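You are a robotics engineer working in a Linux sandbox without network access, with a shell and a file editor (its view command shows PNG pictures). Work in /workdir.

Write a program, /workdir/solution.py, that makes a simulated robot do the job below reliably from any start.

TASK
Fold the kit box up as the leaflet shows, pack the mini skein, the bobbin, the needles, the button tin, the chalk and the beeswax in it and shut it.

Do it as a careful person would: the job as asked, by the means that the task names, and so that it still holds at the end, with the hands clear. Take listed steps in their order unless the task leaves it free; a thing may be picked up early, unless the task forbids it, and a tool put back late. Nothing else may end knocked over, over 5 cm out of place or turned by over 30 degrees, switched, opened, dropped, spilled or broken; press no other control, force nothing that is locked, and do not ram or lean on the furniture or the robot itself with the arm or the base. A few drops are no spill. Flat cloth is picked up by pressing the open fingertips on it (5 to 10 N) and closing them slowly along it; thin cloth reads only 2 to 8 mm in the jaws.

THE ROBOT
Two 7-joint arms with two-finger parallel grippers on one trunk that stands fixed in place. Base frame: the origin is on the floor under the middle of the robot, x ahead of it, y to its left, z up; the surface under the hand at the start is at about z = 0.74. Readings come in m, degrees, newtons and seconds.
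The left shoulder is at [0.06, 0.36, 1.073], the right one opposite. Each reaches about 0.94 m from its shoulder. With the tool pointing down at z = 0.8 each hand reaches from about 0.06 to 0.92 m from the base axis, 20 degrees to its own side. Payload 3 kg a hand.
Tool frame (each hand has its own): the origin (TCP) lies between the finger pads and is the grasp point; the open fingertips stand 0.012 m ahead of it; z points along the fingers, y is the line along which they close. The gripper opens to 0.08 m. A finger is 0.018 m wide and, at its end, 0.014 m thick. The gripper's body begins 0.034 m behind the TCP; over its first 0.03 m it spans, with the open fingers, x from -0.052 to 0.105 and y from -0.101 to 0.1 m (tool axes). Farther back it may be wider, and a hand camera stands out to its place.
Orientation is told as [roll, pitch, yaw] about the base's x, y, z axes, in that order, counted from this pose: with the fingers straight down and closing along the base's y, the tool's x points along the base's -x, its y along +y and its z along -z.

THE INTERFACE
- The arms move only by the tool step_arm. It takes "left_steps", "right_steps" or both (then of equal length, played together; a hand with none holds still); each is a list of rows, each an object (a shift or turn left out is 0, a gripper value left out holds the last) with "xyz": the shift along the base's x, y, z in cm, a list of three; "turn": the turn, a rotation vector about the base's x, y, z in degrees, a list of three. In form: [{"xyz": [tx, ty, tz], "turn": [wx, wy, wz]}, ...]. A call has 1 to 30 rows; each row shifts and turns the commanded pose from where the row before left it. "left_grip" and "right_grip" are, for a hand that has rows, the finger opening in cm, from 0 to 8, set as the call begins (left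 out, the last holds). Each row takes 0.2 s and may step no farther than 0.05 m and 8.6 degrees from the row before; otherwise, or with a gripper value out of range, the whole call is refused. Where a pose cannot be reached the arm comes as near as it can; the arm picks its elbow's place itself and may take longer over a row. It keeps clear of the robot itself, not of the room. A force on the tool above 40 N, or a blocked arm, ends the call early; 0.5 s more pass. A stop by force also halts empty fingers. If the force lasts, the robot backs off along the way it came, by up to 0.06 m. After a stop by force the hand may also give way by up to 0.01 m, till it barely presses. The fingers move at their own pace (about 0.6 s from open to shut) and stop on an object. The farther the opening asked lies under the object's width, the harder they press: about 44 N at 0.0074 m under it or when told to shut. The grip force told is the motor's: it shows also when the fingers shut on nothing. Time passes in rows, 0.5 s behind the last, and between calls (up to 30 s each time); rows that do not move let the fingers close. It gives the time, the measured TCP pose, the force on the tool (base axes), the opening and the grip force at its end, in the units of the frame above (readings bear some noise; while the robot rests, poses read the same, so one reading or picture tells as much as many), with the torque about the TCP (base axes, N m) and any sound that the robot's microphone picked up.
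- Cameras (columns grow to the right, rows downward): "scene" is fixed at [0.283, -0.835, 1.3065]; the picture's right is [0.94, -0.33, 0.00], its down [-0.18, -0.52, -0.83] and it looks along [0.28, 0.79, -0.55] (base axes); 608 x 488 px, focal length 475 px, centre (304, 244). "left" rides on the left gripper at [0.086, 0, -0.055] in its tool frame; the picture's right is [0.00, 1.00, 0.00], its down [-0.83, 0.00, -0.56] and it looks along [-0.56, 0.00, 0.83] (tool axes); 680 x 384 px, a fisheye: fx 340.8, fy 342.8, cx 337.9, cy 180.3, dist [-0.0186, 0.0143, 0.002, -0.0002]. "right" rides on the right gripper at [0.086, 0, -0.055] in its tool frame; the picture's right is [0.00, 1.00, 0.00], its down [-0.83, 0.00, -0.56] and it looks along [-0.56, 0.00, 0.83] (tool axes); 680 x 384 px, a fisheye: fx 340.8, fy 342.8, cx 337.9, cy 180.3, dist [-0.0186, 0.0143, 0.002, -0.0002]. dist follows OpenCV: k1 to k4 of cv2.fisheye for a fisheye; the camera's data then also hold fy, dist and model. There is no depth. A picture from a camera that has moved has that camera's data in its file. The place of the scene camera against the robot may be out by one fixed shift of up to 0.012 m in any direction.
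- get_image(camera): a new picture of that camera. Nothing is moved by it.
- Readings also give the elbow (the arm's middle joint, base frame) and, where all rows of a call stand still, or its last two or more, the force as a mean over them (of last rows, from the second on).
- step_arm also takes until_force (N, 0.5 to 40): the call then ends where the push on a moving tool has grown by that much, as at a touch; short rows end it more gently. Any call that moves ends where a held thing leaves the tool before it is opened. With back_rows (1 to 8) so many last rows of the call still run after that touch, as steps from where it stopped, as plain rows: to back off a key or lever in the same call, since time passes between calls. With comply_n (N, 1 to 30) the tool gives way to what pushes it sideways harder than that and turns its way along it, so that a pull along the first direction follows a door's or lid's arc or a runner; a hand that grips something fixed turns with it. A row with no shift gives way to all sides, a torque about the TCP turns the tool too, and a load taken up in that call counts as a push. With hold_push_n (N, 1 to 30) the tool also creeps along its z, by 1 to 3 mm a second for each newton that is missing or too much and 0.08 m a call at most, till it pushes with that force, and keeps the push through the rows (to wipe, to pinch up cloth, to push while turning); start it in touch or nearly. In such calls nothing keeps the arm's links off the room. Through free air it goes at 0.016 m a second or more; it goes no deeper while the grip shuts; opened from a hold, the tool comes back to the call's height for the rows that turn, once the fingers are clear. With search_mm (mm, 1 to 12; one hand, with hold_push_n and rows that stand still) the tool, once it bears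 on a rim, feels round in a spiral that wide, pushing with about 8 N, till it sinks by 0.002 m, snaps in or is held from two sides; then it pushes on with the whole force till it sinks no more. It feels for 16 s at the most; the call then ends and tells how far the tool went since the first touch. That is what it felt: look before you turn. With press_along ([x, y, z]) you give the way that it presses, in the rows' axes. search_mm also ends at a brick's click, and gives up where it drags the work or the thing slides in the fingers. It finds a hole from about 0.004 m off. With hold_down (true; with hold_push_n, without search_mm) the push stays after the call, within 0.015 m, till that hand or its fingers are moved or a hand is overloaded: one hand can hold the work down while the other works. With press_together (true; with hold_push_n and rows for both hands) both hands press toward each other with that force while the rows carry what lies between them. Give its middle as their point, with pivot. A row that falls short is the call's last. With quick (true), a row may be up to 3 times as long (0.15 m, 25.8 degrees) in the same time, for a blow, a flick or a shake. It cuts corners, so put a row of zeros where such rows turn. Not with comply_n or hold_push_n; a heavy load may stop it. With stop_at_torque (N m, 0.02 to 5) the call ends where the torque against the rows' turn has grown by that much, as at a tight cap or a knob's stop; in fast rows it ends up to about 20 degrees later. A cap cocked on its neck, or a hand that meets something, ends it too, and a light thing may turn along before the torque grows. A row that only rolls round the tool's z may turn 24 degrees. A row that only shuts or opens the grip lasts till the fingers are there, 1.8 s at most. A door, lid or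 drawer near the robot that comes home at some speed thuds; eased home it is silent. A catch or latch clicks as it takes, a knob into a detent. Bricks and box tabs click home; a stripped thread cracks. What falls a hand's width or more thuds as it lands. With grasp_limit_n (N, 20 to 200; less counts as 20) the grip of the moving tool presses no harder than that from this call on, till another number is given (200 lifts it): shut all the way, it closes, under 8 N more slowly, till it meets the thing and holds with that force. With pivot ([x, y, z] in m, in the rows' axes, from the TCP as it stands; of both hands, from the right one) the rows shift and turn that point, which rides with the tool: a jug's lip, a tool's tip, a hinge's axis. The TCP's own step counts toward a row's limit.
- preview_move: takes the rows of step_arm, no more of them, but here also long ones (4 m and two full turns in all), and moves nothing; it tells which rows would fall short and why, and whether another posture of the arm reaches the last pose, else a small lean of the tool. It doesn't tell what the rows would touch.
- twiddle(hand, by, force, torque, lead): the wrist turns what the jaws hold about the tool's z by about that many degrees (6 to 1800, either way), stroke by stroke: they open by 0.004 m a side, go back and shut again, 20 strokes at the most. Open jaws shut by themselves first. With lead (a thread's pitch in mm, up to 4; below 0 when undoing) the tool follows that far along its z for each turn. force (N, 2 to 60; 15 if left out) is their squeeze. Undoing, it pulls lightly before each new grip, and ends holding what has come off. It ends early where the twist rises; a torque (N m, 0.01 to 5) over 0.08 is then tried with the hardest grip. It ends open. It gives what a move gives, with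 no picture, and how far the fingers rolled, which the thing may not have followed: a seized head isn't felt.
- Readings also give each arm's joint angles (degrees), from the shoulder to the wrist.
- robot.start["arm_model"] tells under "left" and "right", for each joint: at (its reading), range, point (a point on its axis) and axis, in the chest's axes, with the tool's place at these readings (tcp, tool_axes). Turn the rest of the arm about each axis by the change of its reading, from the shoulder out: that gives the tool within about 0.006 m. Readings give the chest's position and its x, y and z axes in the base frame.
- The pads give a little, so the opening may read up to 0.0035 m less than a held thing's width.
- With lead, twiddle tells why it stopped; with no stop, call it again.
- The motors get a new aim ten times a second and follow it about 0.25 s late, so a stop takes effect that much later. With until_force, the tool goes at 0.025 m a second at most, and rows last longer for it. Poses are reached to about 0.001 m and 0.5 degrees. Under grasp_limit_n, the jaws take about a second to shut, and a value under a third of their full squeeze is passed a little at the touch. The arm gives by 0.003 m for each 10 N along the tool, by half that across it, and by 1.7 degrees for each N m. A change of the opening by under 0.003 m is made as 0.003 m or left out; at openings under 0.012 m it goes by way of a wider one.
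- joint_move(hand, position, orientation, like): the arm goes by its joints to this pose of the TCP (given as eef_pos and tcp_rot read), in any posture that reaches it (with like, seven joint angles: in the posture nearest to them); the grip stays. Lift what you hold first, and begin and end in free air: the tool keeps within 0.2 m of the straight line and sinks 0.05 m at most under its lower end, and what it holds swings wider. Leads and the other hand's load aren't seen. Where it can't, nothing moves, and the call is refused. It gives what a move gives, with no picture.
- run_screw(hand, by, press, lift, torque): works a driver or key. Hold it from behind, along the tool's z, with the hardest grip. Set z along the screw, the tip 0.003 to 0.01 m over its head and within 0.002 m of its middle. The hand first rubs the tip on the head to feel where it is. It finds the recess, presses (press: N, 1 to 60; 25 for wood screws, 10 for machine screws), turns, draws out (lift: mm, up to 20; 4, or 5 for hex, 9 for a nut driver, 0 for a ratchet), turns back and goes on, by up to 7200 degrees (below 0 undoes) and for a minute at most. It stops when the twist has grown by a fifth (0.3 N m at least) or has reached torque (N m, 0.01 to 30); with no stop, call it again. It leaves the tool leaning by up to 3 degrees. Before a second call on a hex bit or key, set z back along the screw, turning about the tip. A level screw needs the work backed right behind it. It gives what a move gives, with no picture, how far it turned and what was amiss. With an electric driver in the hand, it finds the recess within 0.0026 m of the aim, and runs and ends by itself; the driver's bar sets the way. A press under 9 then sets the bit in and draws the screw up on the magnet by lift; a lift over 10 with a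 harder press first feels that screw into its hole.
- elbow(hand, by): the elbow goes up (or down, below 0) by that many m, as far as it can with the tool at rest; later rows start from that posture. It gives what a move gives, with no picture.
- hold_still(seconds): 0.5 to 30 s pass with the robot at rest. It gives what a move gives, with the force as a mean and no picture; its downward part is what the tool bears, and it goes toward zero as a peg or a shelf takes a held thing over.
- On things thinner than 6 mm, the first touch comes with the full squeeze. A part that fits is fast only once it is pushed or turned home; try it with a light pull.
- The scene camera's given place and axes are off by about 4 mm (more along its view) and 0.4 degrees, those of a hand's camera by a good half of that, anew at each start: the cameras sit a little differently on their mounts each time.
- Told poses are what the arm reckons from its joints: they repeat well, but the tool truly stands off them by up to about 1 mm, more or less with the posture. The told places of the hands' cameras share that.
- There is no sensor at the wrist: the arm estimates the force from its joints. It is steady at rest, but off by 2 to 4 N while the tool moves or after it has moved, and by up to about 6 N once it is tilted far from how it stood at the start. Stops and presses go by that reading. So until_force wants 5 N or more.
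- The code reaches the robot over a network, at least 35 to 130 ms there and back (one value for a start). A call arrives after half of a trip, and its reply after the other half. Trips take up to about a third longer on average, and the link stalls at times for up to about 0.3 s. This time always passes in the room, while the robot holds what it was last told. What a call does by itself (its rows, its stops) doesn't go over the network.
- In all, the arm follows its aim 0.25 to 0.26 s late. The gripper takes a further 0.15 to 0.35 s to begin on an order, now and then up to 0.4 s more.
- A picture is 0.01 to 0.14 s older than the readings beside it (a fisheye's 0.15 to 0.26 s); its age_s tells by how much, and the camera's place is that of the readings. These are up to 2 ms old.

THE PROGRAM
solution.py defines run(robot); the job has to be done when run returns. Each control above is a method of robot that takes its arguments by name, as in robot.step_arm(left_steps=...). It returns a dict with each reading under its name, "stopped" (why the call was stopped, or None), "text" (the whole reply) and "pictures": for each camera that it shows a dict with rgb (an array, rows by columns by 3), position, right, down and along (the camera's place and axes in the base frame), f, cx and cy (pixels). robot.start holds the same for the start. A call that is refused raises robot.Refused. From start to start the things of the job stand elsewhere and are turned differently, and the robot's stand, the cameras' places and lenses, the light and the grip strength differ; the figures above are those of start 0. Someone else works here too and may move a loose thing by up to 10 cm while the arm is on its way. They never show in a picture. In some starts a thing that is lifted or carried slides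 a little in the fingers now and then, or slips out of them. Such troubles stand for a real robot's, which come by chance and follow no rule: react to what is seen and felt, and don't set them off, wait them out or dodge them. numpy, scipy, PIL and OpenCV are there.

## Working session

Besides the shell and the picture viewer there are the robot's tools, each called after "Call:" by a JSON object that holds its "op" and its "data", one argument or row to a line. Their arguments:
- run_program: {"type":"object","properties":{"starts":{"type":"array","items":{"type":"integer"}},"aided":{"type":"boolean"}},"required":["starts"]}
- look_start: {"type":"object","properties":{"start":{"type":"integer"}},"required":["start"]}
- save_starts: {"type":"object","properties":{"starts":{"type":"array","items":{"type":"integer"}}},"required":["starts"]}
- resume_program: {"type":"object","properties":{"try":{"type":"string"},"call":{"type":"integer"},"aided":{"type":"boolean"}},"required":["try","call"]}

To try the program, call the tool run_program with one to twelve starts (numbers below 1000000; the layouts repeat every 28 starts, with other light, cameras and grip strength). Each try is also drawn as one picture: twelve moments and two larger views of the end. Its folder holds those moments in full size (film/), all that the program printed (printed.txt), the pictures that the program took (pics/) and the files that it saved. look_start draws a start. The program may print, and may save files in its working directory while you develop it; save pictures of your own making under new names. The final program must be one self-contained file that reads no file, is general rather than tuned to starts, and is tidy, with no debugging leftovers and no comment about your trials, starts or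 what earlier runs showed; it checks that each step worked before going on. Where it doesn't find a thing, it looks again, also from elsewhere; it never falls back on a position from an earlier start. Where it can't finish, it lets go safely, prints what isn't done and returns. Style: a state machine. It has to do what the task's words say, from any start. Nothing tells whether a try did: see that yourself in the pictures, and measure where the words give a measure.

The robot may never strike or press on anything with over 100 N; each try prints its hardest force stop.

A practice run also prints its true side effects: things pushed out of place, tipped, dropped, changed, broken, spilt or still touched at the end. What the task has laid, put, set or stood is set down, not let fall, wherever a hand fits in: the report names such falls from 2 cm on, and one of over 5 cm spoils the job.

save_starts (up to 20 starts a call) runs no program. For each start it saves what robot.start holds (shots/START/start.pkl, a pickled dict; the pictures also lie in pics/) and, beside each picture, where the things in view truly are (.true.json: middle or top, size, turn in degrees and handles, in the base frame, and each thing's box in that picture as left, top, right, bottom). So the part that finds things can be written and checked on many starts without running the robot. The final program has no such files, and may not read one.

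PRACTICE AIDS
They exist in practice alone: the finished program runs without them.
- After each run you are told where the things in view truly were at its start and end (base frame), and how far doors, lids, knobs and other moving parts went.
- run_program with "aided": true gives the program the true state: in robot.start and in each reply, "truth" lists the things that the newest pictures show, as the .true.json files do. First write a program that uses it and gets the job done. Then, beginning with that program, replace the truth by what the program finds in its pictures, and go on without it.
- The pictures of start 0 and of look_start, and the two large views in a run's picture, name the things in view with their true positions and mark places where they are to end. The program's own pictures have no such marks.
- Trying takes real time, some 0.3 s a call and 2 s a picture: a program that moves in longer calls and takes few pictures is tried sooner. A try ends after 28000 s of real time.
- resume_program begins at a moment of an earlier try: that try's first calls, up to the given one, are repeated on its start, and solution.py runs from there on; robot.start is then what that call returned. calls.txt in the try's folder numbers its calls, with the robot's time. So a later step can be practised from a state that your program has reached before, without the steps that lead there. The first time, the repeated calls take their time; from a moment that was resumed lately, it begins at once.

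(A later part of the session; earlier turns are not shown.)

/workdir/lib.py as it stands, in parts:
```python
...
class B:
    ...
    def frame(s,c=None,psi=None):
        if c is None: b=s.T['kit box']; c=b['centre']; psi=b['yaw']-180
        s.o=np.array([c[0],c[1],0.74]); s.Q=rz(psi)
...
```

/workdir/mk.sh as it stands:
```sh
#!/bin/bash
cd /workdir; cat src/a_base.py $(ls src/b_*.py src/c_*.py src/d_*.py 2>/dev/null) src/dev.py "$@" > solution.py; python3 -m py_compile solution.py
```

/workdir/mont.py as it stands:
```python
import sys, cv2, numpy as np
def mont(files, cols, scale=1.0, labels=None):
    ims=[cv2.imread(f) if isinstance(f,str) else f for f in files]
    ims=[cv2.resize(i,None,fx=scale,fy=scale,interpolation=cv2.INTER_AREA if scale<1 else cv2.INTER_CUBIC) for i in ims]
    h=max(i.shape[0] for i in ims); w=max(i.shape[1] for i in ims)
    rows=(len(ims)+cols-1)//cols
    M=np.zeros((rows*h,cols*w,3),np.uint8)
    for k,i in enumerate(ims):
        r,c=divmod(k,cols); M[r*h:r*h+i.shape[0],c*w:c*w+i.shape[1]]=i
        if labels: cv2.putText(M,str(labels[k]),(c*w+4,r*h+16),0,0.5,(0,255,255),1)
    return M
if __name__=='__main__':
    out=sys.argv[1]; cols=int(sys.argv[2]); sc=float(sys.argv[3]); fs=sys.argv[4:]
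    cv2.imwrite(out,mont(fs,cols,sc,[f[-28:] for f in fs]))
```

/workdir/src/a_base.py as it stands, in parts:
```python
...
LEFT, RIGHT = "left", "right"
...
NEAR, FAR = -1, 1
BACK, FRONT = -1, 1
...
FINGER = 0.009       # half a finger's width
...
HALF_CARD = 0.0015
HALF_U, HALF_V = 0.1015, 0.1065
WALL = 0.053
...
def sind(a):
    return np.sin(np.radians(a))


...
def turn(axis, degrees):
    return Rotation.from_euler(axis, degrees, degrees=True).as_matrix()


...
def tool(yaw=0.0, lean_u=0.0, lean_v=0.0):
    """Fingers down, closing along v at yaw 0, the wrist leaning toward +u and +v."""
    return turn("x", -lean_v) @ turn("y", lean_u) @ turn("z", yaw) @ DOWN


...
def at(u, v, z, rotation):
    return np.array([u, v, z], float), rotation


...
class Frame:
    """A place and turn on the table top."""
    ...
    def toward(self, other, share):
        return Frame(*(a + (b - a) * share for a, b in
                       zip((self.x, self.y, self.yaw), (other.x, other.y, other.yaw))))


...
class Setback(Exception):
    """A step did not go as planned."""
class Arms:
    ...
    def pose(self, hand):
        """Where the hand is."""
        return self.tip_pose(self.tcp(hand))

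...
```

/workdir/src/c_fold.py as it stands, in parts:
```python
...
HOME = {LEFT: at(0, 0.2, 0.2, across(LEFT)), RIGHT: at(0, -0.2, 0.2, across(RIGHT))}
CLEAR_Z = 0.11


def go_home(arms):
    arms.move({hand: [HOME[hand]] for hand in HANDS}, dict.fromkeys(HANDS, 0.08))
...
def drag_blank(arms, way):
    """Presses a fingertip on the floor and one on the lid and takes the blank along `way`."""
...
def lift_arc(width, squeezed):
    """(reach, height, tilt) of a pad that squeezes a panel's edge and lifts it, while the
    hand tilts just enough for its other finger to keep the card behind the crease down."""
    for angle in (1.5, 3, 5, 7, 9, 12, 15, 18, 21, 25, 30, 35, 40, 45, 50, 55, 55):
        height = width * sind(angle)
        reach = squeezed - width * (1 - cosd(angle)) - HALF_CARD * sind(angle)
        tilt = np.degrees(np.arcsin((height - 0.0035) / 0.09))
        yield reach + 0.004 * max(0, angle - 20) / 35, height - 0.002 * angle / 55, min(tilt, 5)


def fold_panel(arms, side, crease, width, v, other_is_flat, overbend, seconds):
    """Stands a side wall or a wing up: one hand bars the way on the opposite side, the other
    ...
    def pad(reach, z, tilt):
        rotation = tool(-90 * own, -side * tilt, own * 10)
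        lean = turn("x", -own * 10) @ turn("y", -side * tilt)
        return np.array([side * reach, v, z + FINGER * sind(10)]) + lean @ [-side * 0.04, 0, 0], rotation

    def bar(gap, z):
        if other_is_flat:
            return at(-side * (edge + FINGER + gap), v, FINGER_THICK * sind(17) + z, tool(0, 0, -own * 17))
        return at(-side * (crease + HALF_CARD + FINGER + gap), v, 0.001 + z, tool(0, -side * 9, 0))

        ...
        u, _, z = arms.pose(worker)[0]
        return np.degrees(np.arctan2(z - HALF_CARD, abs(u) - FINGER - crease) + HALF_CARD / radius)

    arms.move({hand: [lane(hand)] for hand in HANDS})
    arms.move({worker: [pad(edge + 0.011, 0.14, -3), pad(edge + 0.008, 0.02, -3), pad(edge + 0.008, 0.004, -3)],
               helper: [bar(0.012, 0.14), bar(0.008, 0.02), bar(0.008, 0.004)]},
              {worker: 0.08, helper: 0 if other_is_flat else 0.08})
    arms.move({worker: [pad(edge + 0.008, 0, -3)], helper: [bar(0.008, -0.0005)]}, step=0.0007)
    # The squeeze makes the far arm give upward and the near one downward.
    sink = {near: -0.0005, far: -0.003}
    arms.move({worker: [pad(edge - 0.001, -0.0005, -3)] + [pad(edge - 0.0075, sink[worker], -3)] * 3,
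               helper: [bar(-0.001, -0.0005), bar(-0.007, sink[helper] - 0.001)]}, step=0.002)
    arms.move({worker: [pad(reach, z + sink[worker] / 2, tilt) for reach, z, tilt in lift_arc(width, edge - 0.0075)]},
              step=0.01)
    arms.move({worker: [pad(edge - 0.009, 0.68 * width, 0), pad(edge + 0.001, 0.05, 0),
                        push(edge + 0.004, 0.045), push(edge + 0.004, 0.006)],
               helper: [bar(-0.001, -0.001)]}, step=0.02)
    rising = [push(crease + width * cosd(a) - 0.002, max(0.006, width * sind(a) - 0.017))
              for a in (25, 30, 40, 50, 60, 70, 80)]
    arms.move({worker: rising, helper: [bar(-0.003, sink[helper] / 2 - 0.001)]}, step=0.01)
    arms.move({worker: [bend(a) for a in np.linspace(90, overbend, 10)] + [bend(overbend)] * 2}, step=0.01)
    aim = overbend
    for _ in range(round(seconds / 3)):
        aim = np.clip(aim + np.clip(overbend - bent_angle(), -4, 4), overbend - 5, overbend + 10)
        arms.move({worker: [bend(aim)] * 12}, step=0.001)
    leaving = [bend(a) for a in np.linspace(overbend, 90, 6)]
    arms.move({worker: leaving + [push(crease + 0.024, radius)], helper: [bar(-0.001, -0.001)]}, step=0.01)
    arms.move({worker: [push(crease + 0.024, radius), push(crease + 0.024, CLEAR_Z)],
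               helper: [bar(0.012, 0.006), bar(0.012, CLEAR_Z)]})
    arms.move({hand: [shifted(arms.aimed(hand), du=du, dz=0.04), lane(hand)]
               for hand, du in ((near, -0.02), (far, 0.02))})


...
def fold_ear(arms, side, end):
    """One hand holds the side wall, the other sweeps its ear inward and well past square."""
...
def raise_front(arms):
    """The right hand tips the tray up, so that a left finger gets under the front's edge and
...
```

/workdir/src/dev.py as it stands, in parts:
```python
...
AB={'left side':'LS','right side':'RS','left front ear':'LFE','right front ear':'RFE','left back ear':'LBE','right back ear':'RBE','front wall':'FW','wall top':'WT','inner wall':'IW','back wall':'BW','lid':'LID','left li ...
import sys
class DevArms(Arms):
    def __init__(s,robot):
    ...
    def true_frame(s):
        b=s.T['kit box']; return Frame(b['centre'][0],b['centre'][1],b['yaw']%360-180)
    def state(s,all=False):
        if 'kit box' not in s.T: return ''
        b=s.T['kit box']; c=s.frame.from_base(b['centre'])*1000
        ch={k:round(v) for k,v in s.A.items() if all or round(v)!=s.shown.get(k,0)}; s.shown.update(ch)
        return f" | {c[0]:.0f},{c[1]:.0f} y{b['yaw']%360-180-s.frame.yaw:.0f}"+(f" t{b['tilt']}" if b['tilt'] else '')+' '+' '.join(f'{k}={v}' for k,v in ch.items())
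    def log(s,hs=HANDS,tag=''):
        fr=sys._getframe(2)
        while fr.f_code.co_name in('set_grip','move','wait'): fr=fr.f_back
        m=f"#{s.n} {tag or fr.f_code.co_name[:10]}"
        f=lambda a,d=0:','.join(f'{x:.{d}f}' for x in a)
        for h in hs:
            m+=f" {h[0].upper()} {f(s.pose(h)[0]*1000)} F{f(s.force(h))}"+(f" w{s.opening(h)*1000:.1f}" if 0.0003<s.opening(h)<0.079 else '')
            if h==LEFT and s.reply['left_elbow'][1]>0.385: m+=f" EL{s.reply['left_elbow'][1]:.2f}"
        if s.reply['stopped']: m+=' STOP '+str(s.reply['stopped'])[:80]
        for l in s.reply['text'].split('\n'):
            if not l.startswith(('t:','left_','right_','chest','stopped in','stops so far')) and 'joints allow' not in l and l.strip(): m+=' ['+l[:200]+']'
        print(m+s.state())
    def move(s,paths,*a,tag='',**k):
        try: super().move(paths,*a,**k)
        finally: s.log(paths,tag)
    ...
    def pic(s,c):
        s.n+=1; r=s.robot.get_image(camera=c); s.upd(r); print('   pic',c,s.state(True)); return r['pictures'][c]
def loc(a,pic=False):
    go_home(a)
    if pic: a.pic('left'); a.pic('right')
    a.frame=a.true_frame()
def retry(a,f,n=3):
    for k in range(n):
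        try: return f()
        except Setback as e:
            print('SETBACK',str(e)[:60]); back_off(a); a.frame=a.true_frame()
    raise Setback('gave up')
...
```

Call:
{"op": "resume_program", "data": {
  "try": "065_start5",
  "call": 29,
  "aided": true
}}

```text
start 5: the program ran to its end; ended at 86 s after 12 calls; force stops 0; side effects: kit right side is still touched; kit left side is still touched; picture: runs/066_start5/film.png
truly, at the start (base frame, m): kit box middle [0.52, -0.049, 0.741], turned -178.0 degrees; mini skein middle [0.419, 0.186, 0.75], turned 85.0 degrees; kit box inside top [0.52, -0.051, 0.743], turned -178.0 degrees; bobbin middle [0.54, 0.451, 0.75], turned 163.0 degrees; needles middle [0.577, 0.351, 0.748], turned 84.0 degrees; button tin middle [0.641, 0.221, 0.749], turned 156.0 degrees; chalk middle [0.461, 0.264, 0.748], turned 158.0 degrees; beeswax middle [0.628, 0.452, 0.748], turned 153.0 degrees; kit box front wall middle [0.516, 0.084, 0.741], turned to -0.0 degrees (shut 90.0, open 0.0); kit box wall top middle [0.516, 0.114, 0.741], turned to -0.0 degrees (shut 90.0, open 0.0); kit box inner wall middle [0.515, 0.143, 0.741], turned to 0.0 degrees (shut 90.0, open 0.0); kit box left front ear middle [0.644, 0.087, 0.741], turned to -0.0 degrees (shut 90.0, open 0.0); kit box left side middle [0.648, -0.046, 0.741], turned to 0.0 degrees (shut 90.0, open 0.0); kit box right front ear middle [0.389, 0.08, 0.741], turned to -0.0 degrees (shut 90.0, open 0.0); kit box right side middle [0.392, -0.053, 0.741], turned to 0.0 degrees (shut 90.0, open 0.0); kit box back wall middle [0.524, -0.182, 0.741], turned to -0.0 degrees (shut 90.0, open 0.0)
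truly, at the end (base frame, m): kit box middle [0.507, -0.115, 0.742], turned -179.0 degrees; mini skein middle [0.419, 0.186, 0.75], turned 85.0 degrees; kit box inside top [0.507, -0.116, 0.743], turned -179.0 degrees; bobbin middle [0.54, 0.451, 0.75], turned 163.0 degrees; needles middle [0.577, 0.351, 0.748], turned 84.0 degrees; button tin middle [0.641, 0.221, 0.749], turned 156.0 degrees; chalk middle [0.461, 0.264, 0.748], turned 158.0 degrees; beeswax middle [0.628, 0.452, 0.748], turned 153.0 degrees; kit box right side middle [0.407, -0.116, 0.769], turned to 93.1 degrees (shut 90.0, open 0.0); kit box left side middle [0.622, -0.113, 0.765], turned to 61.6 degrees (shut 90.0, open 0.0); kit box right back ear middle [0.405, -0.249, 0.769], turned to -9.7 degrees (shut 90.0, open 0.0); kit box right front ear middle [0.4, 0.016, 0.769], turned to -9.6 degrees (shut 90.0, open 0.0); kit box left back ear middle [0.624, -0.245, 0.765], turned to 0.1 degrees (shut 90.0, open 0.0); kit box left front ear middle [0.619, 0.02, 0.765], turned to 0.0 degrees (shut 90.0, open 0.0); kit box back wall middle [0.51, -0.248, 0.742], turned to 0.0 degrees (shut 90.0, open 0.0); kit box front wall middle [0.505, 0.019, 0.742], turned to 0.0 degrees (shut 90.0, open 0.0)
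truly, parts that move: kit box front wall turns from 90 (shut) to 0 (open) degrees: -0 at the start, -0 to -0 on the way, 0 at the end; kit box wall top turns from 90 (shut) to 0 (open) degrees: -0 at the start, -0 to -0 on the way, 0 at the end; kit box inner wall turns from 90 (shut) to 0 (open) degrees: 0 at the start, 0 to 0 on the way, 0 at the end; kit box left front ear turns from 90 (shut) to 0 (open) degrees: -0 at the start, -0 to -0 on the way, 0 at the end; kit box left side turns from 90 (shut) to 0 (open) degrees: 0 at the start, 0 to 61.6 on the way, 61.6 at the end; kit box right front ear turns from 90 (shut) to 0 (open) degrees: -0 at the start, -9.6 to -0 on the way, -9.6 at the end; kit box right side turns from 90 (shut) to 0 (open) degrees: 0 at the start, 0 to 93.1 on the way, 93.1 at the end; kit box back wall turns from 90 (shut) to 0 (open) degrees: -0 at the start, -0 to -0 on the way, 0 at the end
#1 main R 113,-3,4 F26,-2,2 L -112,-3,1 F-26,0,10 | -1,-2 y0 RS=92 RBE=-10 RFE=-10
#2 main R 112,-2,6 F24,-2,2 | -1,-2 y0 LS=4 RS=93
      [0.631, -0.114, 0.743] 4.2 [-26.9941   0.5712   9.9   ] [-0.1119 -0.0026  0.0009]
#3 main R 112,-2,8 F25,-3,2 | -1,-2 y0 LS=9
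      [0.631, -0.114, 0.745] 8.6 [-26.6872   0.9659   9.6   ] [-0.1117 -0.0024  0.0009]
#4 main R 112,-2,10 F26,-3,1 | -1,-2 y0 LS=14
      [0.631, -0.114, 0.748] 13.5 [-26.7907   0.7677   9.5   ] [-0.1117 -0.0024  0.0009]
   pic right  | -1,-2 y0 LS=14 RS=93 LBE=0 RBE=-10 LFE=0 RFE=-10 BW=0 FW=0
   pic scene  | -1,-2 y0 LS=14 RS=93 LBE=0 RBE=-10 LFE=0 RFE=-10 BW=0 FW=0 WT=0
#7 main R 110,-2,15 F24,-3,2 | -1,-2 y0 LS=19
      [0.63, -0.114, 0.75] 19.4 [-26.7854   1.0676   9.8   ] [-0.1117 -0.0024  0.0009]
#8 main R 107,-1,22 F23,-3,5 | -1,-2 y0 LS=28
      [0.629, -0.114, 0.754] 27.7 [-26.0943   0.5555   9.4   ] [-0.1114 -0.0024  0.0009]
#9 main R 103,-1,31 F20,-3,9 | 1,-1 y0 LS=39
      [0.627, -0.113, 0.758] 39.2 [-23.9981   0.3189   9.3   ] [-0.11   -0.0023  0.0011]
#10 main R 97,-1,38 F16,-3,10 | 2,-1 y0 LS=50
      [0.625, -0.113, 0.762] 49.8 [-21.2125  -0.5299   8.2   ] [-0.1089 -0.0022  0.001 ]
#11 main R 90,-0,44 F13,-3,13 | 3,-1 y0 LS=62
      [0.622, -0.113, 0.765] 61.6 [-17.7252  -1.2908   8.3   ] [-0.1078 -0.0018  0.0011]
#12 main R 90,-0,44 F13,-3,13 | 3,-1 y0 
      [0.622, -0.113, 0.765] 61.6 [-17.9345  -1.2472   8.57  ] [-0.1077 -0.0019  0.0011]
END  | 3,-1 y0 LS=62 RS=93 LBE=0 RBE=-10 LFE=0 RFE=-10 BW=0 FW=0 WT=0
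```

```bash
cd /workdir && python3 - <<'E'
p='src/c_fold.py'; s=open(p).read()
old=s[s.index("    # The squeeze makes"):s.index("    arms.move({worker: [pad(edge - 0.009")]
new='''    # The squeeze makes the far arm give upward and the near one downward.
    sink = {near: -0.0003, far: -0.0035}

    def squeeze(depth):
        arms.move({worker: [pad(edge - depth, sink[worker], -3)] * 3,
                   helper: [bar(-depth, sink[helper] - 0.0007)]}, step=0.002)
        return (arms.force(far)[0] - arms.force(near)[0]) / 2

    arms.move({worker: [pad(edge - 0.001, -0.0003, -3)], helper: [bar(-0.001, -0.0005)]}, step=0.003)
    depth = 0.009
    force = squeeze(depth)
    if force < SQUEEZE_N / 3:
        raise Setback("the card's edges are not between the hands")
    if force < SQUEEZE_N - 2:
        depth += min(0.005, (SQUEEZE_N - force) * GIVE_PER_N)
        squeeze(depth)
    arms.move({worker: [pad(reach, z + 0.7 * sink[worker], tilt) for reach, z, tilt in lift_arc(width, edge - depth)]},
              step=0.01)
    if abs(arms.force(helper)[0]) < 7:
        raise Setback("the edge slipped off the pad")
'''
s=s.replace(old,new)
s=s.replace("CLEAR_Z = 0.11\n","CLEAR_Z = 0.11\nSQUEEZE_N = 23       # keeps a card's edge on the pad that lifts it\nGIVE_PER_N = 0.0005  # how far an arm gives sideways\n")
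s=s.replace("reach + 0.004 * max(0, angle - 20) / 35","reach + 0.006 * max(0, angle - 20) / 35")
open(p,'w').write(s)
p='src/dev.py'; s=open(p).read()
s=s.replace("import sys\n","import sys, builtins\n_LOG=open('log.txt','a')\nLOUD=False\ndef dprint(*a):\n    builtins.print(*a,file=_LOG,flush=True)\n    if LOUD: builtins.print(*a)\n")
s=s.replace("print(m+s.state())","dprint(f\"{s.reply['t']:.0f}s \"+m+s.state())").replace("print('   pic',c","dprint('   pic',c")
s=s.replace("print('SETBACK',str(e)[:60]);","print('SETBACK',a.n,str(e)[:90]); dprint('SETBACK');")
open(p,'w').write(s)
E
cat > e.py <<'E'
def main(a):
    a.frame=Frame(0.5,-0.12,0); loc(a,True)
    xc={0.39:0.40,0.70:0.64}.get(round(a.frame.x,2),0.5)
    goal=Frame(xc,-0.12,0)
    retry(a,lambda:drag_blank(a,[a.frame.toward(goal,t) for t in (0.25,0.5,0.75,1)])); loc(a)
    retry(a,lambda:fold_panel(a,NEAR,HALF_U,WALL,0,True,147,15)); loc(a)
    retry(a,lambda:fold_panel(a,FAR,HALF_U,WALL,0,False,147,15)); loc(a)
    fold_ear(a,NEAR,FRONT); a.frame=a.true_frame()
    fold_ear(a,FAR,FRONT); loc(a,True)
    raise_front(a)
E
./mk.sh e.py
```

```text
(no output)
```

Call:
{"op": "run_program", "data": {
  "starts": [5,17,16],
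  "aided": true
}}

```text
start 5: the program ran to its end; ended at 200 s after 81 calls; force stops 0; side effects: kit right side is still touched; picture: runs/067_start5/film.png
truly, at the start (base frame, m): kit box middle [0.52, -0.049, 0.741], turned -178.0 degrees; mini skein middle [0.419, 0.186, 0.75], turned 85.0 degrees; kit box inside top [0.52, -0.051, 0.743], turned -178.0 degrees; bobbin middle [0.54, 0.451, 0.75], turned 163.0 degrees; needles middle [0.577, 0.351, 0.748], turned 84.0 degrees; button tin middle [0.641, 0.221, 0.749], turned 156.0 degrees; chalk middle [0.461, 0.264, 0.748], turned 158.0 degrees; beeswax middle [0.628, 0.452, 0.748], turned 153.0 degrees; kit box front wall middle [0.516, 0.084, 0.741], turned to -0.0 degrees (shut 90.0, open 0.0); kit box wall top middle [0.516, 0.114, 0.741], turned to -0.0 degrees (shut 90.0, open 0.0); kit box inner wall middle [0.515, 0.143, 0.741], turned to 0.0 degrees (shut 90.0, open 0.0); kit box left front ear middle [0.644, 0.087, 0.741], turned to -0.0 degrees (shut 90.0, open 0.0); kit box left side middle [0.648, -0.046, 0.741], turned to 0.0 degrees (shut 90.0, open 0.0); kit box right front ear middle [0.389, 0.08, 0.741], turned to -0.0 degrees (shut 90.0, open 0.0); kit box right side middle [0.392, -0.053, 0.741], turned to 0.0 degrees (shut 90.0, open 0.0); kit box back wall middle [0.524, -0.182, 0.741], turned to -0.0 degrees (shut 90.0, open 0.0)
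truly, at the end (base frame, m): kit box middle [0.517, -0.117, 0.742], turned 180.0 degrees; mini skein middle [0.419, 0.186, 0.75], turned 85.0 degrees; kit box inside top [0.517, -0.119, 0.743], turned 180.0 degrees; needles middle [0.577, 0.351, 0.748], turned 84.0 degrees; button tin middle [0.641, 0.221, 0.749], turned 156.0 degrees; chalk middle [0.461, 0.264, 0.748], turned 158.0 degrees; beeswax middle [0.628, 0.452, 0.748], turned 153.0 degrees; kit box right back ear middle [0.41, -0.249, 0.768], turned to -10.1 degrees (shut 90.0, open 0.0); kit box right side middle [0.416, -0.117, 0.769], turned to 90.0 degrees (shut 90.0, open 0.0); kit box back wall middle [0.517, -0.251, 0.742], turned to 0.2 degrees (shut 90.0, open 0.0); kit box inner wall middle [0.517, 0.05, 0.803], turned to 1.1 degrees (shut 90.0, open 0.0); kit box wall top middle [0.517, 0.03, 0.782], turned to 1.1 degrees (shut 90.0, open 0.0); kit box right front ear middle [0.445, -0.015, 0.769], turned to 91.6 degrees (shut 90.0, open 0.0); kit box front wall middle [0.517, 0.008, 0.761], turned to 44.1 degrees (shut 90.0, open 0.0); kit box right lid wing middle [0.399, -0.382, 0.742], turned to 1.1 degrees (shut 90.0, open 0.0); kit box lid middle [0.517, -0.379, 0.742], turned to -0.0 degrees (shut 90.0, open 0.0)
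truly, parts that move: kit box front wall turns from 90 (shut) to 0 (open) degrees: -0 at the start, -0 to 86.2 on the way, 44.1 at the end; kit box wall top turns from 90 (shut) to 0 (open) degrees: -0 at the start, -0 to 6 on the way, 1.1 at the end; kit box inner wall turns from 90 (shut) to 0 (open) degrees: 0 at the start, 0 to 5.1 on the way, 1.1 at the end; kit box left front ear turns from 90 (shut) to 0 (open) degrees: -0 at the start, -27.4 to 159.5 on the way, 92.1 at the end; kit box left side turns from 90 (shut) to 0 (open) degrees: 0 at the start, 0 to 147.4 on the way, 88 at the end; kit box right front ear turns from 90 (shut) to 0 (open) degrees: -0 at the start, -23.5 to 159.1 on the way, 91.6 at the end; kit box right side turns from 90 (shut) to 0 (open) degrees: 0 at the start, 0 to 146.1 on the way, 90 at the end; kit box back wall turns from 90 (shut) to 0 (open) degrees: -0 at the start, -0.2 to 0.4 on the way, 0.2 at the end
SETBACK 33 the edge slipped off the pad
END  | 0,0 y0 FW=44 WT=1 IW=1 LFE=92 LS=88 RFE=92 RS=90 BW=0 LID=0 RW=1 FL=0 LW=1 RBE=-10 LBE=-13

start 17: the program ran to its end; ended at 1 s after 1 calls; force stops 0; side effects: none; picture: runs/067_start17/film.png
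truly, at the start (base frame, m): kit box middle [0.39, -0.028, 0.741], turned 180.0 degrees; mini skein middle [0.378, 0.307, 0.75], turned -179.0 degrees; kit box inside top [0.39, -0.029, 0.743], turned 180.0 degrees; bobbin middle [0.335, 0.394, 0.75], turned 33.0 degrees; needles middle [0.418, 0.424, 0.748], turned 176.0 degrees; button tin middle [0.512, 0.305, 0.749], turned -69.0 degrees; chalk middle [0.543, 0.21, 0.748], turned -179.0 degrees; beeswax middle [0.298, 0.285, 0.748], turned 73.0 degrees; kit box left front ear middle [0.519, 0.104, 0.741], turned to -0.0 degrees (shut 90.0, open 0.0); kit box front wall middle [0.391, 0.106, 0.741], turned to -0.0 degrees (shut 90.0, open 0.0); kit box wall top middle [0.391, 0.136, 0.741], turned to -0.0 degrees (shut 90.0, open 0.0); kit box left side middle [0.518, -0.028, 0.741], turned to 0.0 degrees (shut 90.0, open 0.0); kit box inner wall middle [0.391, 0.165, 0.741], turned to 0.0 degrees (shut 90.0, open 0.0); kit box right front ear middle [0.263, 0.106, 0.741], turned to -0.0 degrees (shut 90.0, open 0.0); kit box right side middle [0.262, -0.027, 0.741], turned to 0.0 degrees (shut 90.0, open 0.0); kit box left back ear middle [0.518, -0.161, 0.741], turned to 0.0 degrees (shut 90.0, open 0.0)
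truly, at the end (base frame, m): kit box middle [0.39, -0.028, 0.741], turned 180.0 degrees; mini skein middle [0.378, 0.307, 0.75], turned -179.0 degrees; kit box inside top [0.39, -0.029, 0.743], turned 180.0 degrees; bobbin middle [0.335, 0.394, 0.75], turned 33.0 degrees; needles middle [0.418, 0.424, 0.748], turned 176.0 degrees; button tin middle [0.512, 0.305, 0.749], turned -69.0 degrees; chalk middle [0.543, 0.21, 0.748], turned -179.0 degrees; beeswax middle [0.298, 0.285, 0.748], turned 73.0 degrees; kit box left side middle [0.518, -0.028, 0.741], turned to 0.0 degrees (shut 90.0, open 0.0); kit box left front ear middle [0.519, 0.104, 0.741], turned to -0.0 degrees (shut 90.0, open 0.0); kit box front wall middle [0.391, 0.106, 0.741], turned to -0.0 degrees (shut 90.0, open 0.0); kit box wall top middle [0.391, 0.136, 0.741], turned to -0.0 degrees (shut 90.0, open 0.0); kit box inner wall middle [0.391, 0.165, 0.741], turned to 0.0 degrees (shut 90.0, open 0.0); kit box left back ear middle [0.518, -0.161, 0.741], turned to 0.0 degrees (shut 90.0, open 0.0); kit box leaflet middle [0.736, -0.126, 0.873], turned -84.0 degrees; kit box back wall middle [0.39, -0.161, 0.741], turned to -0.0 degrees (shut 90.0, open 0.0)
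truly, parts that move: kit box left front ear turns from 90 (shut) to 0 (open) degrees: -0 at the start, -0 to -0 on the way, -0 at the end; kit box front wall turns from 90 (shut) to 0 (open) degrees: -0 at the start, -0 to -0 on the way, -0 at the end; kit box wall top turns from 90 (shut) to 0 (open) degrees: -0 at the start, -0 to -0 on the way, -0 at the end; kit box left side turns from 90 (shut) to 0 (open) degrees: 0 at the start, 0 to 0 on the way, 0 at the end; kit box inner wall turns from 90 (shut) to 0 (open) degrees: 0 at the start, 0 to 0 on the way, 0 at the end; kit box right front ear turns from 90 (shut) to 0 (open) degrees: -0 at the start, -0 to -0 on the way, -0 at the end; kit box right side turns from 90 (shut) to 0 (open) degrees: 0 at the start, 0 to 0 on the way, 0 at the end; kit box left back ear turns from 90 (shut) to 0 (open) degrees: 0 at the start, 0 to 0 on the way, 0 at the end
END SETBACK stopped in row 3 (left hand): the arm was blocked; the commanded pose is now the measured one
END  | -110,92 y0 LFE=0 FW=0 WT=0 LS=0 IW=0 RFE=0 RS=0 LBE=0 BW=0

start 16: the program ran to its end; ended at 30 s after 15 calls; force stops 0; side effects: none; picture: runs/067_start16/film.png
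truly, at the start (base frame, m): kit box middle [0.701, -0.059, 0.741], turned -176.0 degrees; mini skein middle [0.614, 0.342, 0.75], turned -15.0 degrees; kit box inside top [0.701, -0.061, 0.743], turned -176.0 degrees; bobbin middle [0.695, 0.419, 0.75], turned -69.0 degrees; needles middle [0.535, 0.427, 0.748], turned -66.0 degrees; button tin middle [0.511, 0.162, 0.749], turned 176.0 degrees; chalk middle [0.663, 0.513, 0.748], turned 145.0 degrees; beeswax middle [0.519, 0.253, 0.748], turned 81.0 degrees; kit box right side middle [0.573, -0.069, 0.741], turned to 0.0 degrees (shut 90.0, open 0.0); kit box front wall middle [0.691, 0.074, 0.741], turned to -0.0 degrees (shut 90.0, open 0.0); kit box right front ear middle [0.563, 0.063, 0.741], turned to -0.0 degrees (shut 90.0, open 0.0); kit box wall top middle [0.689, 0.103, 0.741], turned to -0.0 degrees (shut 90.0, open 0.0); kit box inner wall middle [0.687, 0.133, 0.741], turned to 0.0 degrees (shut 90.0, open 0.0); kit box back wall middle [0.711, -0.192, 0.741], turned to -0.0 degrees (shut 90.0, open 0.0); kit box right back ear middle [0.584, -0.201, 0.741], turned to 0.0 degrees (shut 90.0, open 0.0); kit box left side middle [0.829, -0.05, 0.741], turned to 0.0 degrees (shut 90.0, open 0.0)
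truly, at the end (base frame, m): kit box middle [0.662, -0.108, 0.742], turned -179.0 degrees; mini skein middle [0.614, 0.342, 0.75], turned -15.0 degrees; kit box inside top [0.662, -0.109, 0.743], turned -179.0 degrees; bobbin middle [0.695, 0.419, 0.75], turned -69.0 degrees; needles middle [0.535, 0.427, 0.748], turned -66.0 degrees; button tin middle [0.511, 0.162, 0.749], turned 176.0 degrees; chalk middle [0.663, 0.513, 0.748], turned 145.0 degrees; beeswax middle [0.519, 0.253, 0.748], turned 81.0 degrees; kit box left side middle [0.79, -0.106, 0.742], turned to 0.7 degrees (shut 90.0, open 0.0); kit box right side middle [0.534, -0.11, 0.742], turned to 0.3 degrees (shut 90.0, open 0.0); kit box left back ear middle [0.793, -0.238, 0.742], turned to 0.5 degrees (shut 90.0, open 0.0); kit box left front ear middle [0.788, 0.027, 0.742], turned to -0.2 degrees (shut 90.0, open 0.0); kit box right back ear middle [0.537, -0.243, 0.742], turned to 1.0 degrees (shut 90.0, open 0.0); kit box right front ear middle [0.532, 0.022, 0.742], turned to -0.1 degrees (shut 90.0, open 0.0); kit box leaflet middle [0.944, 0.077, 0.873], turned -86.0 degrees; kit box back wall middle [0.665, -0.241, 0.742], turned to 0.0 degrees (shut 90.0, open 0.0)
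truly, parts that move: kit box right side turns from 90 (shut) to 0 (open) degrees: 0 at the start, 0 to 12.6 on the way, 0.3 at the end; kit box front wall turns from 90 (shut) to 0 (open) degrees: -0 at the start, -0 to -0 on the way, 0 at the end; kit box right front ear turns from 90 (shut) to 0 (open) degrees: -0 at the start, -0.1 to 0.1 on the way, -0.1 at the end; kit box wall top turns from 90 (shut) to 0 (open) degrees: -0 at the start, -0 to -0 on the way, -0 at the end; kit box inner wall turns from 90 (shut) to 0 (open) degrees: 0 at the start, 0 to 0 on the way, -0 at the end; kit box back wall turns from 90 (shut) to 0 (open) degrees: -0 at the start, -0.1 to 0.1 on the way, 0 at the end; kit box right back ear turns from 90 (shut) to 0 (open) degrees: 0 at the start, 0 to 1 on the way, 1 at the end; kit box left side turns from 90 (shut) to 0 (open) degrees: 0 at the start, 0 to 1.8 on the way, 0.7 at the end
SETBACK 14 the left hand fell short
END SETBACK the right hand fell short
END  | 2,1 y0 RS=0 FW=0 RFE=0 WT=0 IW=0 BW=0 RBE=1 LS=1 RW=0 LID=0 LW=0 FL=0 LBE=0 LFE=0
```

```bash
cd /workdir; ls runs/067_start5; sed -n '28,45p' runs/067_start5/log.txt | cut -c1-170; cat runs/067_start17/log.txt; cat runs/067_start16/log.txt | cut -c1-330; ls -l --time-style=full-iso runs/067_start*/film.png; python3 mont.py v/m.png 2 0.9 runs/067_start17/film/11*.png runs/067_start16/film/11*.png
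```

```text
calls.txt
film
film.png
log.txt
pics
printed.txt
solution.py
67s #28 fold_panel L -140,201,159 F0,-1,2 R 141,-201,161 F0,-1,1 | 0,0 y0 
70s #29 fold_panel R 124,-0,8 F0,-0,-0 L -120,-1,5 F-1,-0,3 | 0,0 y0 
72s #30 fold_panel R 123,-0,5 F0,-1,1 L -120,-0,0 F0,-1,3 | 0,0 y0 
74s #31 fold_panel R 115,-0,5 F3,-1,-0 L -111,-0,1 F-4,-2,7 | 0,1 y0 RS=91
76s #32 squeeze R 114,-2,4 F20,-2,0 L -111,-2,1 F-22,0,11 | -0,-1 y0 RS=92
80s #33 fold_panel R 88,1,38 F0,-1,-0 | 11,-1 y-1 LS=10 RS=91
SETBACK
83s #34 back_off L -142,-2,150 F-1,-2,2 R 128,3,151 F-0,-1,1 | 11,-1 y-1 RS=87
85s #35 back_off L -140,199,160 F-0,-2,1 R 141,-200,160 F-0,-1,-0 | 11,-1 y-1 
87s #36 go_home L -0,199,200 F-3,-1,2 R 1,-199,201 F1,-2,0 | 11,-1 y-1 
89s #37 fold_panel L -140,199,160 F0,-2,4 R 140,-199,160 F0,-0,1 | 0,0 y0 
92s #38 fold_panel R 124,1,9 F-0,-0,2 L -119,-1,5 F-2,-1,2 | 0,0 y0 
94s #39 fold_panel R 123,1,4 F0,-2,1 L -120,-1,1 F-1,-3,3 | 0,0 y0 
95s #40 fold_panel R 115,0,4 F3,-1,2 L -111,-2,1 F-6,-1,4 | 1,-1 y0 RS=90
97s #41 squeeze R 113,-1,5 F18,-2,3 L -110,-3,1 F-18,-1,7 | 1,-2 y0 LS=12 RS=92
99s #42 squeeze R 113,-1,6 F23,-0,3 L -110,-3,1 F-24,-1,8 | 1,-2 y0 LS=13
103s #43 fold_panel R 88,0,40 F6,-1,4 | 8,-1 y0 LS=71
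107s #44 fold_panel R 168,0,7 F-0,-1,0 L -110,-1,1 F0,-2,5 | 4,0 y0 LS=34 RS=88
1s #1 go_home L -177,515,315 F-1,2,-3 EL0.43 R -18,149,283 F1,-2,0 STOP stopped in row 3 (left hand): the arm was blocked; the commanded pose is now the [the left forearm leant on something, up to 45 N] [hardest press of base, trunk or arm so far: 37 N] | -110,92 y0 
3s #1 go_home L 1,200,200 F0,0,-0 R -0,-199,200 F1,-1,1 | 201,61 y4 
   pic left  | 201,61 y4 RS=0 FW=0 RFE=0 WT=0 IW=0 BW=0 RBE=0 LS=0 RW=0 LID=0
   pic right  | 201,61 y4 RS=0 FW=0 RFE=0 WT=0 IW=0 BW=0 RBE=0 LS=0 RW=0 LID=0
6s #4 drag_blank L 1,61,6 F0,0,1 R -1,-240,5 F-1,-1,-2 | 0,0 y0 
8s #5 drag_blank L 0,60,3 F-1,1,1 R -1,-240,3 F-3,-1,3 | 0,0 y0 
11s #6 drag_blank L -60,3,3 F1,1,3 R -82,-295,3 F3,4,7 | -44,-46 y-3 
12s #7 drag_blank L 1,60,102 F1,-1,-0 R -1,-239,100 F-1,0,-2 | 20,11 y1 
14s #8 go_home L 1,200,201 F1,-0,0 R -1,-199,200 F0,-2,-2 | 20,11 y1 
17s #9 fold_panel L -140,199,161 F0,1,0 R 139,-200,161 F-1,-0,-0 | 0,0 y0 
20s #10 fold_panel L -122,-1,8 F0,-1,0 R 171,1,9 F1,-1,-2 | 0,0 y0 
22s #11 fold_panel L -122,-1,4 F0,-1,2 R 171,1,4 F2,-2,-1 | 0,0 y0 
24s #12 fold_panel L -115,-1,4 F-3,-2,1 R 163,0,5 F8,-3,-2 | 0,0 y0 
26s #13 squeeze L -115,-3,3 F-20,1,6 R 161,-2,5 F22,-0,-2 | -1,-2 y0 
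28s #14 fold_panel L -113,-4,12 F-23,-0,1 [left hand out of reach, approached as far as the arm can: row 10 (row 10: the arm would meet the other arm; short by 0.003 m and 0.0 degrees)] | -0,-2 y0 t1 RS=13 LS=2
SETBACK
30s #15 back_off L -136,-2,135 F1,-1,0 R 189,-2,117 F-0,-2,-2 [right hand out of reach, approached as far as the arm can: row 8 (row 8: the arm is stretched; short by 0.017 m and 0.0 degrees)] | 2,1 y0 RS=0 RBE=1 LS=1
-rw-r--r-- 1 agent agent  869747 1970-01-01 00:00:00.000000000 +0000 runs/067_start16/film.png
-rw-r--r-- 1 agent agent  817796 1970-01-01 00:00:00.000000000 +0000 runs/067_start17/film.png
-rw-r--r-- 1 agent agent 1276303 1970-01-01 00:00:00.000000000 +0000 runs/067_start5/film.png
```

View /workdir/v/m.png

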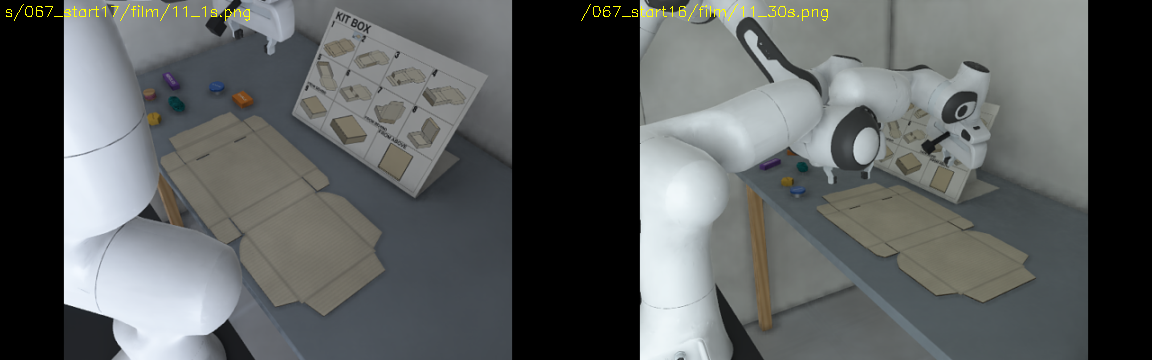

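```bash
cd /workdir && cat > e.py <<'E'
def main(a):
    a.frame=a.true_frame(); arms=a
    side,crease,width,v=FAR,HALF_U,WALL,0
    worker,helper=RIGHT,LEFT; own=-1; edge=crease+width
    def bar(gap, z): return at(-side * (crease + HALF_CARD + FINGER + gap), v, 0.001 + z, tool(0, -side * 9, 0))
    arms.move({helper:[bar(-0.001,-0.0005)]},step=0.003)
    for l,z0,t0,yaw in ((10,-0.002,-3,0),(0,-0.002,-3,0),(0,-0.004,-2,0),(20,-0.002,-3,0),(0,-0.002,-2,20),(10,-0.004,-2,0),(10,-0.002,-3,0)):
        def pad(reach, z, tilt):
            lean = turn("x", -own * l) @ turn("y", -side * tilt)@turn('z',yaw)
            return np.array([side * (reach+FINGER*sind(yaw)), v, z + FINGER * sind(l)]) + lean @ [-side * 0.04, 0, 0], lean@tool(90)
        arms.move({worker:[pad(edge+0.006,0.004,t0)]*2})
        arms.move({worker:[pad(edge+0.006,-0.0003,t0)]},step=0.0008)
        arms.move({worker: [pad(edge - 0.001, -0.0003, t0)] + [pad(edge - 0.008, z0, t0)] * 3, helper: [bar(-0.001, -0.0005), bar(-0.005, -0.001)]}, step=0.002)
        m=f'l{l} z{z0} t{t0} yaw{yaw}: F{a.force(RIGHT).round(0)} z{(a.pose(RIGHT)[0][2]-pad(edge,0,t0)[0][2])*1000:.1f}'
        W=[pad(reach, z -0.0015, tilt) for reach, z, tilt in lift_arc(width, edge - 0.008)]
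        for i,j in ((0,3),(3,5),(5,6)):
            arms.move({worker:W[i:j]+W[j-1:j]},step=0.01); m+=f" | LS{a.A['LS']} F{a.force(RIGHT)[0]:.0f}"
        arms.move({worker:W[4::-1]+[pad(edge+0.006,0.004,t0)],helper:[bar(-0.001,-0.0005)]},step=0.01)
        print(m,'rest',a.A['LS'])
E
./mk.sh e.py
```

```text
(no output)
```

Call:
{"op": "resume_program", "data": {
  "try": "065_start5",
  "call": 29,
  "aided": true
}}

```text
start 5: the program ran to its end; ended at 155 s after 50 calls; force stops 0; side effects: kit right side is still touched; picture: runs/068_start5/film.png
truly, at the start (base frame, m): kit box middle [0.52, -0.049, 0.741], turned -178.0 degrees; mini skein middle [0.419, 0.186, 0.75], turned 85.0 degrees; kit box inside top [0.52, -0.051, 0.743], turned -178.0 degrees; bobbin middle [0.54, 0.451, 0.75], turned 163.0 degrees; needles middle [0.577, 0.351, 0.748], turned 84.0 degrees; button tin middle [0.641, 0.221, 0.749], turned 156.0 degrees; chalk middle [0.461, 0.264, 0.748], turned 158.0 degrees; beeswax middle [0.628, 0.452, 0.748], turned 153.0 degrees; kit box front wall middle [0.516, 0.084, 0.741], turned to -0.0 degrees (shut 90.0, open 0.0); kit box wall top middle [0.516, 0.114, 0.741], turned to -0.0 degrees (shut 90.0, open 0.0); kit box inner wall middle [0.515, 0.143, 0.741], turned to 0.0 degrees (shut 90.0, open 0.0); kit box left front ear middle [0.644, 0.087, 0.741], turned to -0.0 degrees (shut 90.0, open 0.0); kit box left side middle [0.648, -0.046, 0.741], turned to 0.0 degrees (shut 90.0, open 0.0); kit box right front ear middle [0.389, 0.08, 0.741], turned to -0.0 degrees (shut 90.0, open 0.0); kit box right side middle [0.392, -0.053, 0.741], turned to 0.0 degrees (shut 90.0, open 0.0); kit box back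 wall middle [0.524, -0.182, 0.741], turned to -0.0 degrees (shut 90.0, open 0.0)
truly, at the end (base frame, m): kit box middle [0.505, -0.111, 0.741], turned -179.0 degrees; mini skein middle [0.419, 0.186, 0.75], turned 85.0 degrees; kit box inside top [0.505, -0.113, 0.743], turned -179.0 degrees; needles middle [0.577, 0.351, 0.748], turned 84.0 degrees; button tin middle [0.641, 0.221, 0.749], turned 156.0 degrees; chalk middle [0.461, 0.264, 0.748], turned 158.0 degrees; beeswax middle [0.628, 0.452, 0.748], turned 153.0 degrees; kit box left side middle [0.633, -0.109, 0.742], turned to 1.2 degrees (shut 90.0, open 0.0); kit box right side middle [0.404, -0.113, 0.768], turned to 90.3 degrees (shut 90.0, open 0.0); kit box right back ear middle [0.401, -0.245, 0.768], turned to -9.7 degrees (shut 90.0, open 0.0); kit box left back ear middle [0.635, -0.241, 0.742], turned to 0.1 degrees (shut 90.0, open 0.0); kit box right front ear middle [0.396, 0.019, 0.768], turned to -9.5 degrees (shut 90.0, open 0.0); kit box left front ear middle [0.63, 0.024, 0.742], turned to 0.0 degrees (shut 90.0, open 0.0); kit box back wall middle [0.507, -0.244, 0.741], turned to -0.0 degrees (shut 90.0, open 0.0); kit box front wall middle [0.502, 0.022, 0.742], turned to 0.0 degrees (shut 90.0, open 0.0); kit box wall top middle [0.502, 0.052, 0.742], turned to -0.0 degrees (shut 90.0, open 0.0)
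truly, parts that move: kit box front wall turns from 90 (shut) to 0 (open) degrees: -0 at the start, -0 to -0 on the way, 0 at the end; kit box wall top turns from 90 (shut) to 0 (open) degrees: -0 at the start, -0 to -0 on the way, -0 at the end; kit box inner wall turns from 90 (shut) to 0 (open) degrees: 0 at the start, 0 to 0 on the way, 0 at the end; kit box left front ear turns from 90 (shut) to 0 (open) degrees: -0 at the start, -0 to -0 on the way, 0 at the end; kit box left side turns from 90 (shut) to 0 (open) degrees: 0 at the start, 0 to 11.3 on the way, 1.2 at the end; kit box right front ear turns from 90 (shut) to 0 (open) degrees: -0 at the start, -9.6 to -0 on the way, -9.5 at the end; kit box right side turns from 90 (shut) to 0 (open) degrees: 0 at the start, 0 to 92.5 on the way, 90.3 at the end; kit box back wall turns from 90 (shut) to 0 (open) degrees: -0 at the start, -0.1 to 0.1 on the way, -0 at the end
l10 z-0.002 t-3 yaw0: F[14. -2.  3.] z0.3 | LS4.6 F13 | LS8.5 F15 | LS11.3 F15 rest 0.2
l0 z-0.002 t-3 yaw0: F[11. -3.  2.] z0.2 | LS4.9 F13 | LS8.2 F12 | LS11.3 F14 rest 0.3
l0 z-0.004 t-2 yaw0: F[11.  0.  5.] z0.6 | LS4.5 F14 | LS8.3 F13 | LS11.0 F14 rest 0.7
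l20 z-0.002 t-3 yaw0: F[12. -2. -0.] z-0.1 | LS4.9 F13 | LS8.2 F14 | LS10.6 F13 rest 1.3
l0 z-0.002 t-2 yaw20: F[10. -2.  3.] z0.8 | LS5.5 F11 | LS8.1 F12 | LS10.8 F12 rest 1.3
l10 z-0.004 t-2 yaw0: F[ 9. -1.  5.] z0.4 | LS5.6 F11 | LS8.7 F12 | LS10.9 F13 rest 1.2
l10 z-0.002 t-3 yaw0: F[10. -1.  0.] z0.3 | LS4.7 F11 | LS8.5 F11 | LS10.6 F10 rest 1.2
END  | 1,3 y0 LS=1 RS=90 LBE=0 RBE=-10 LFE=0 RFE=-10 BW=0 FW=0
```

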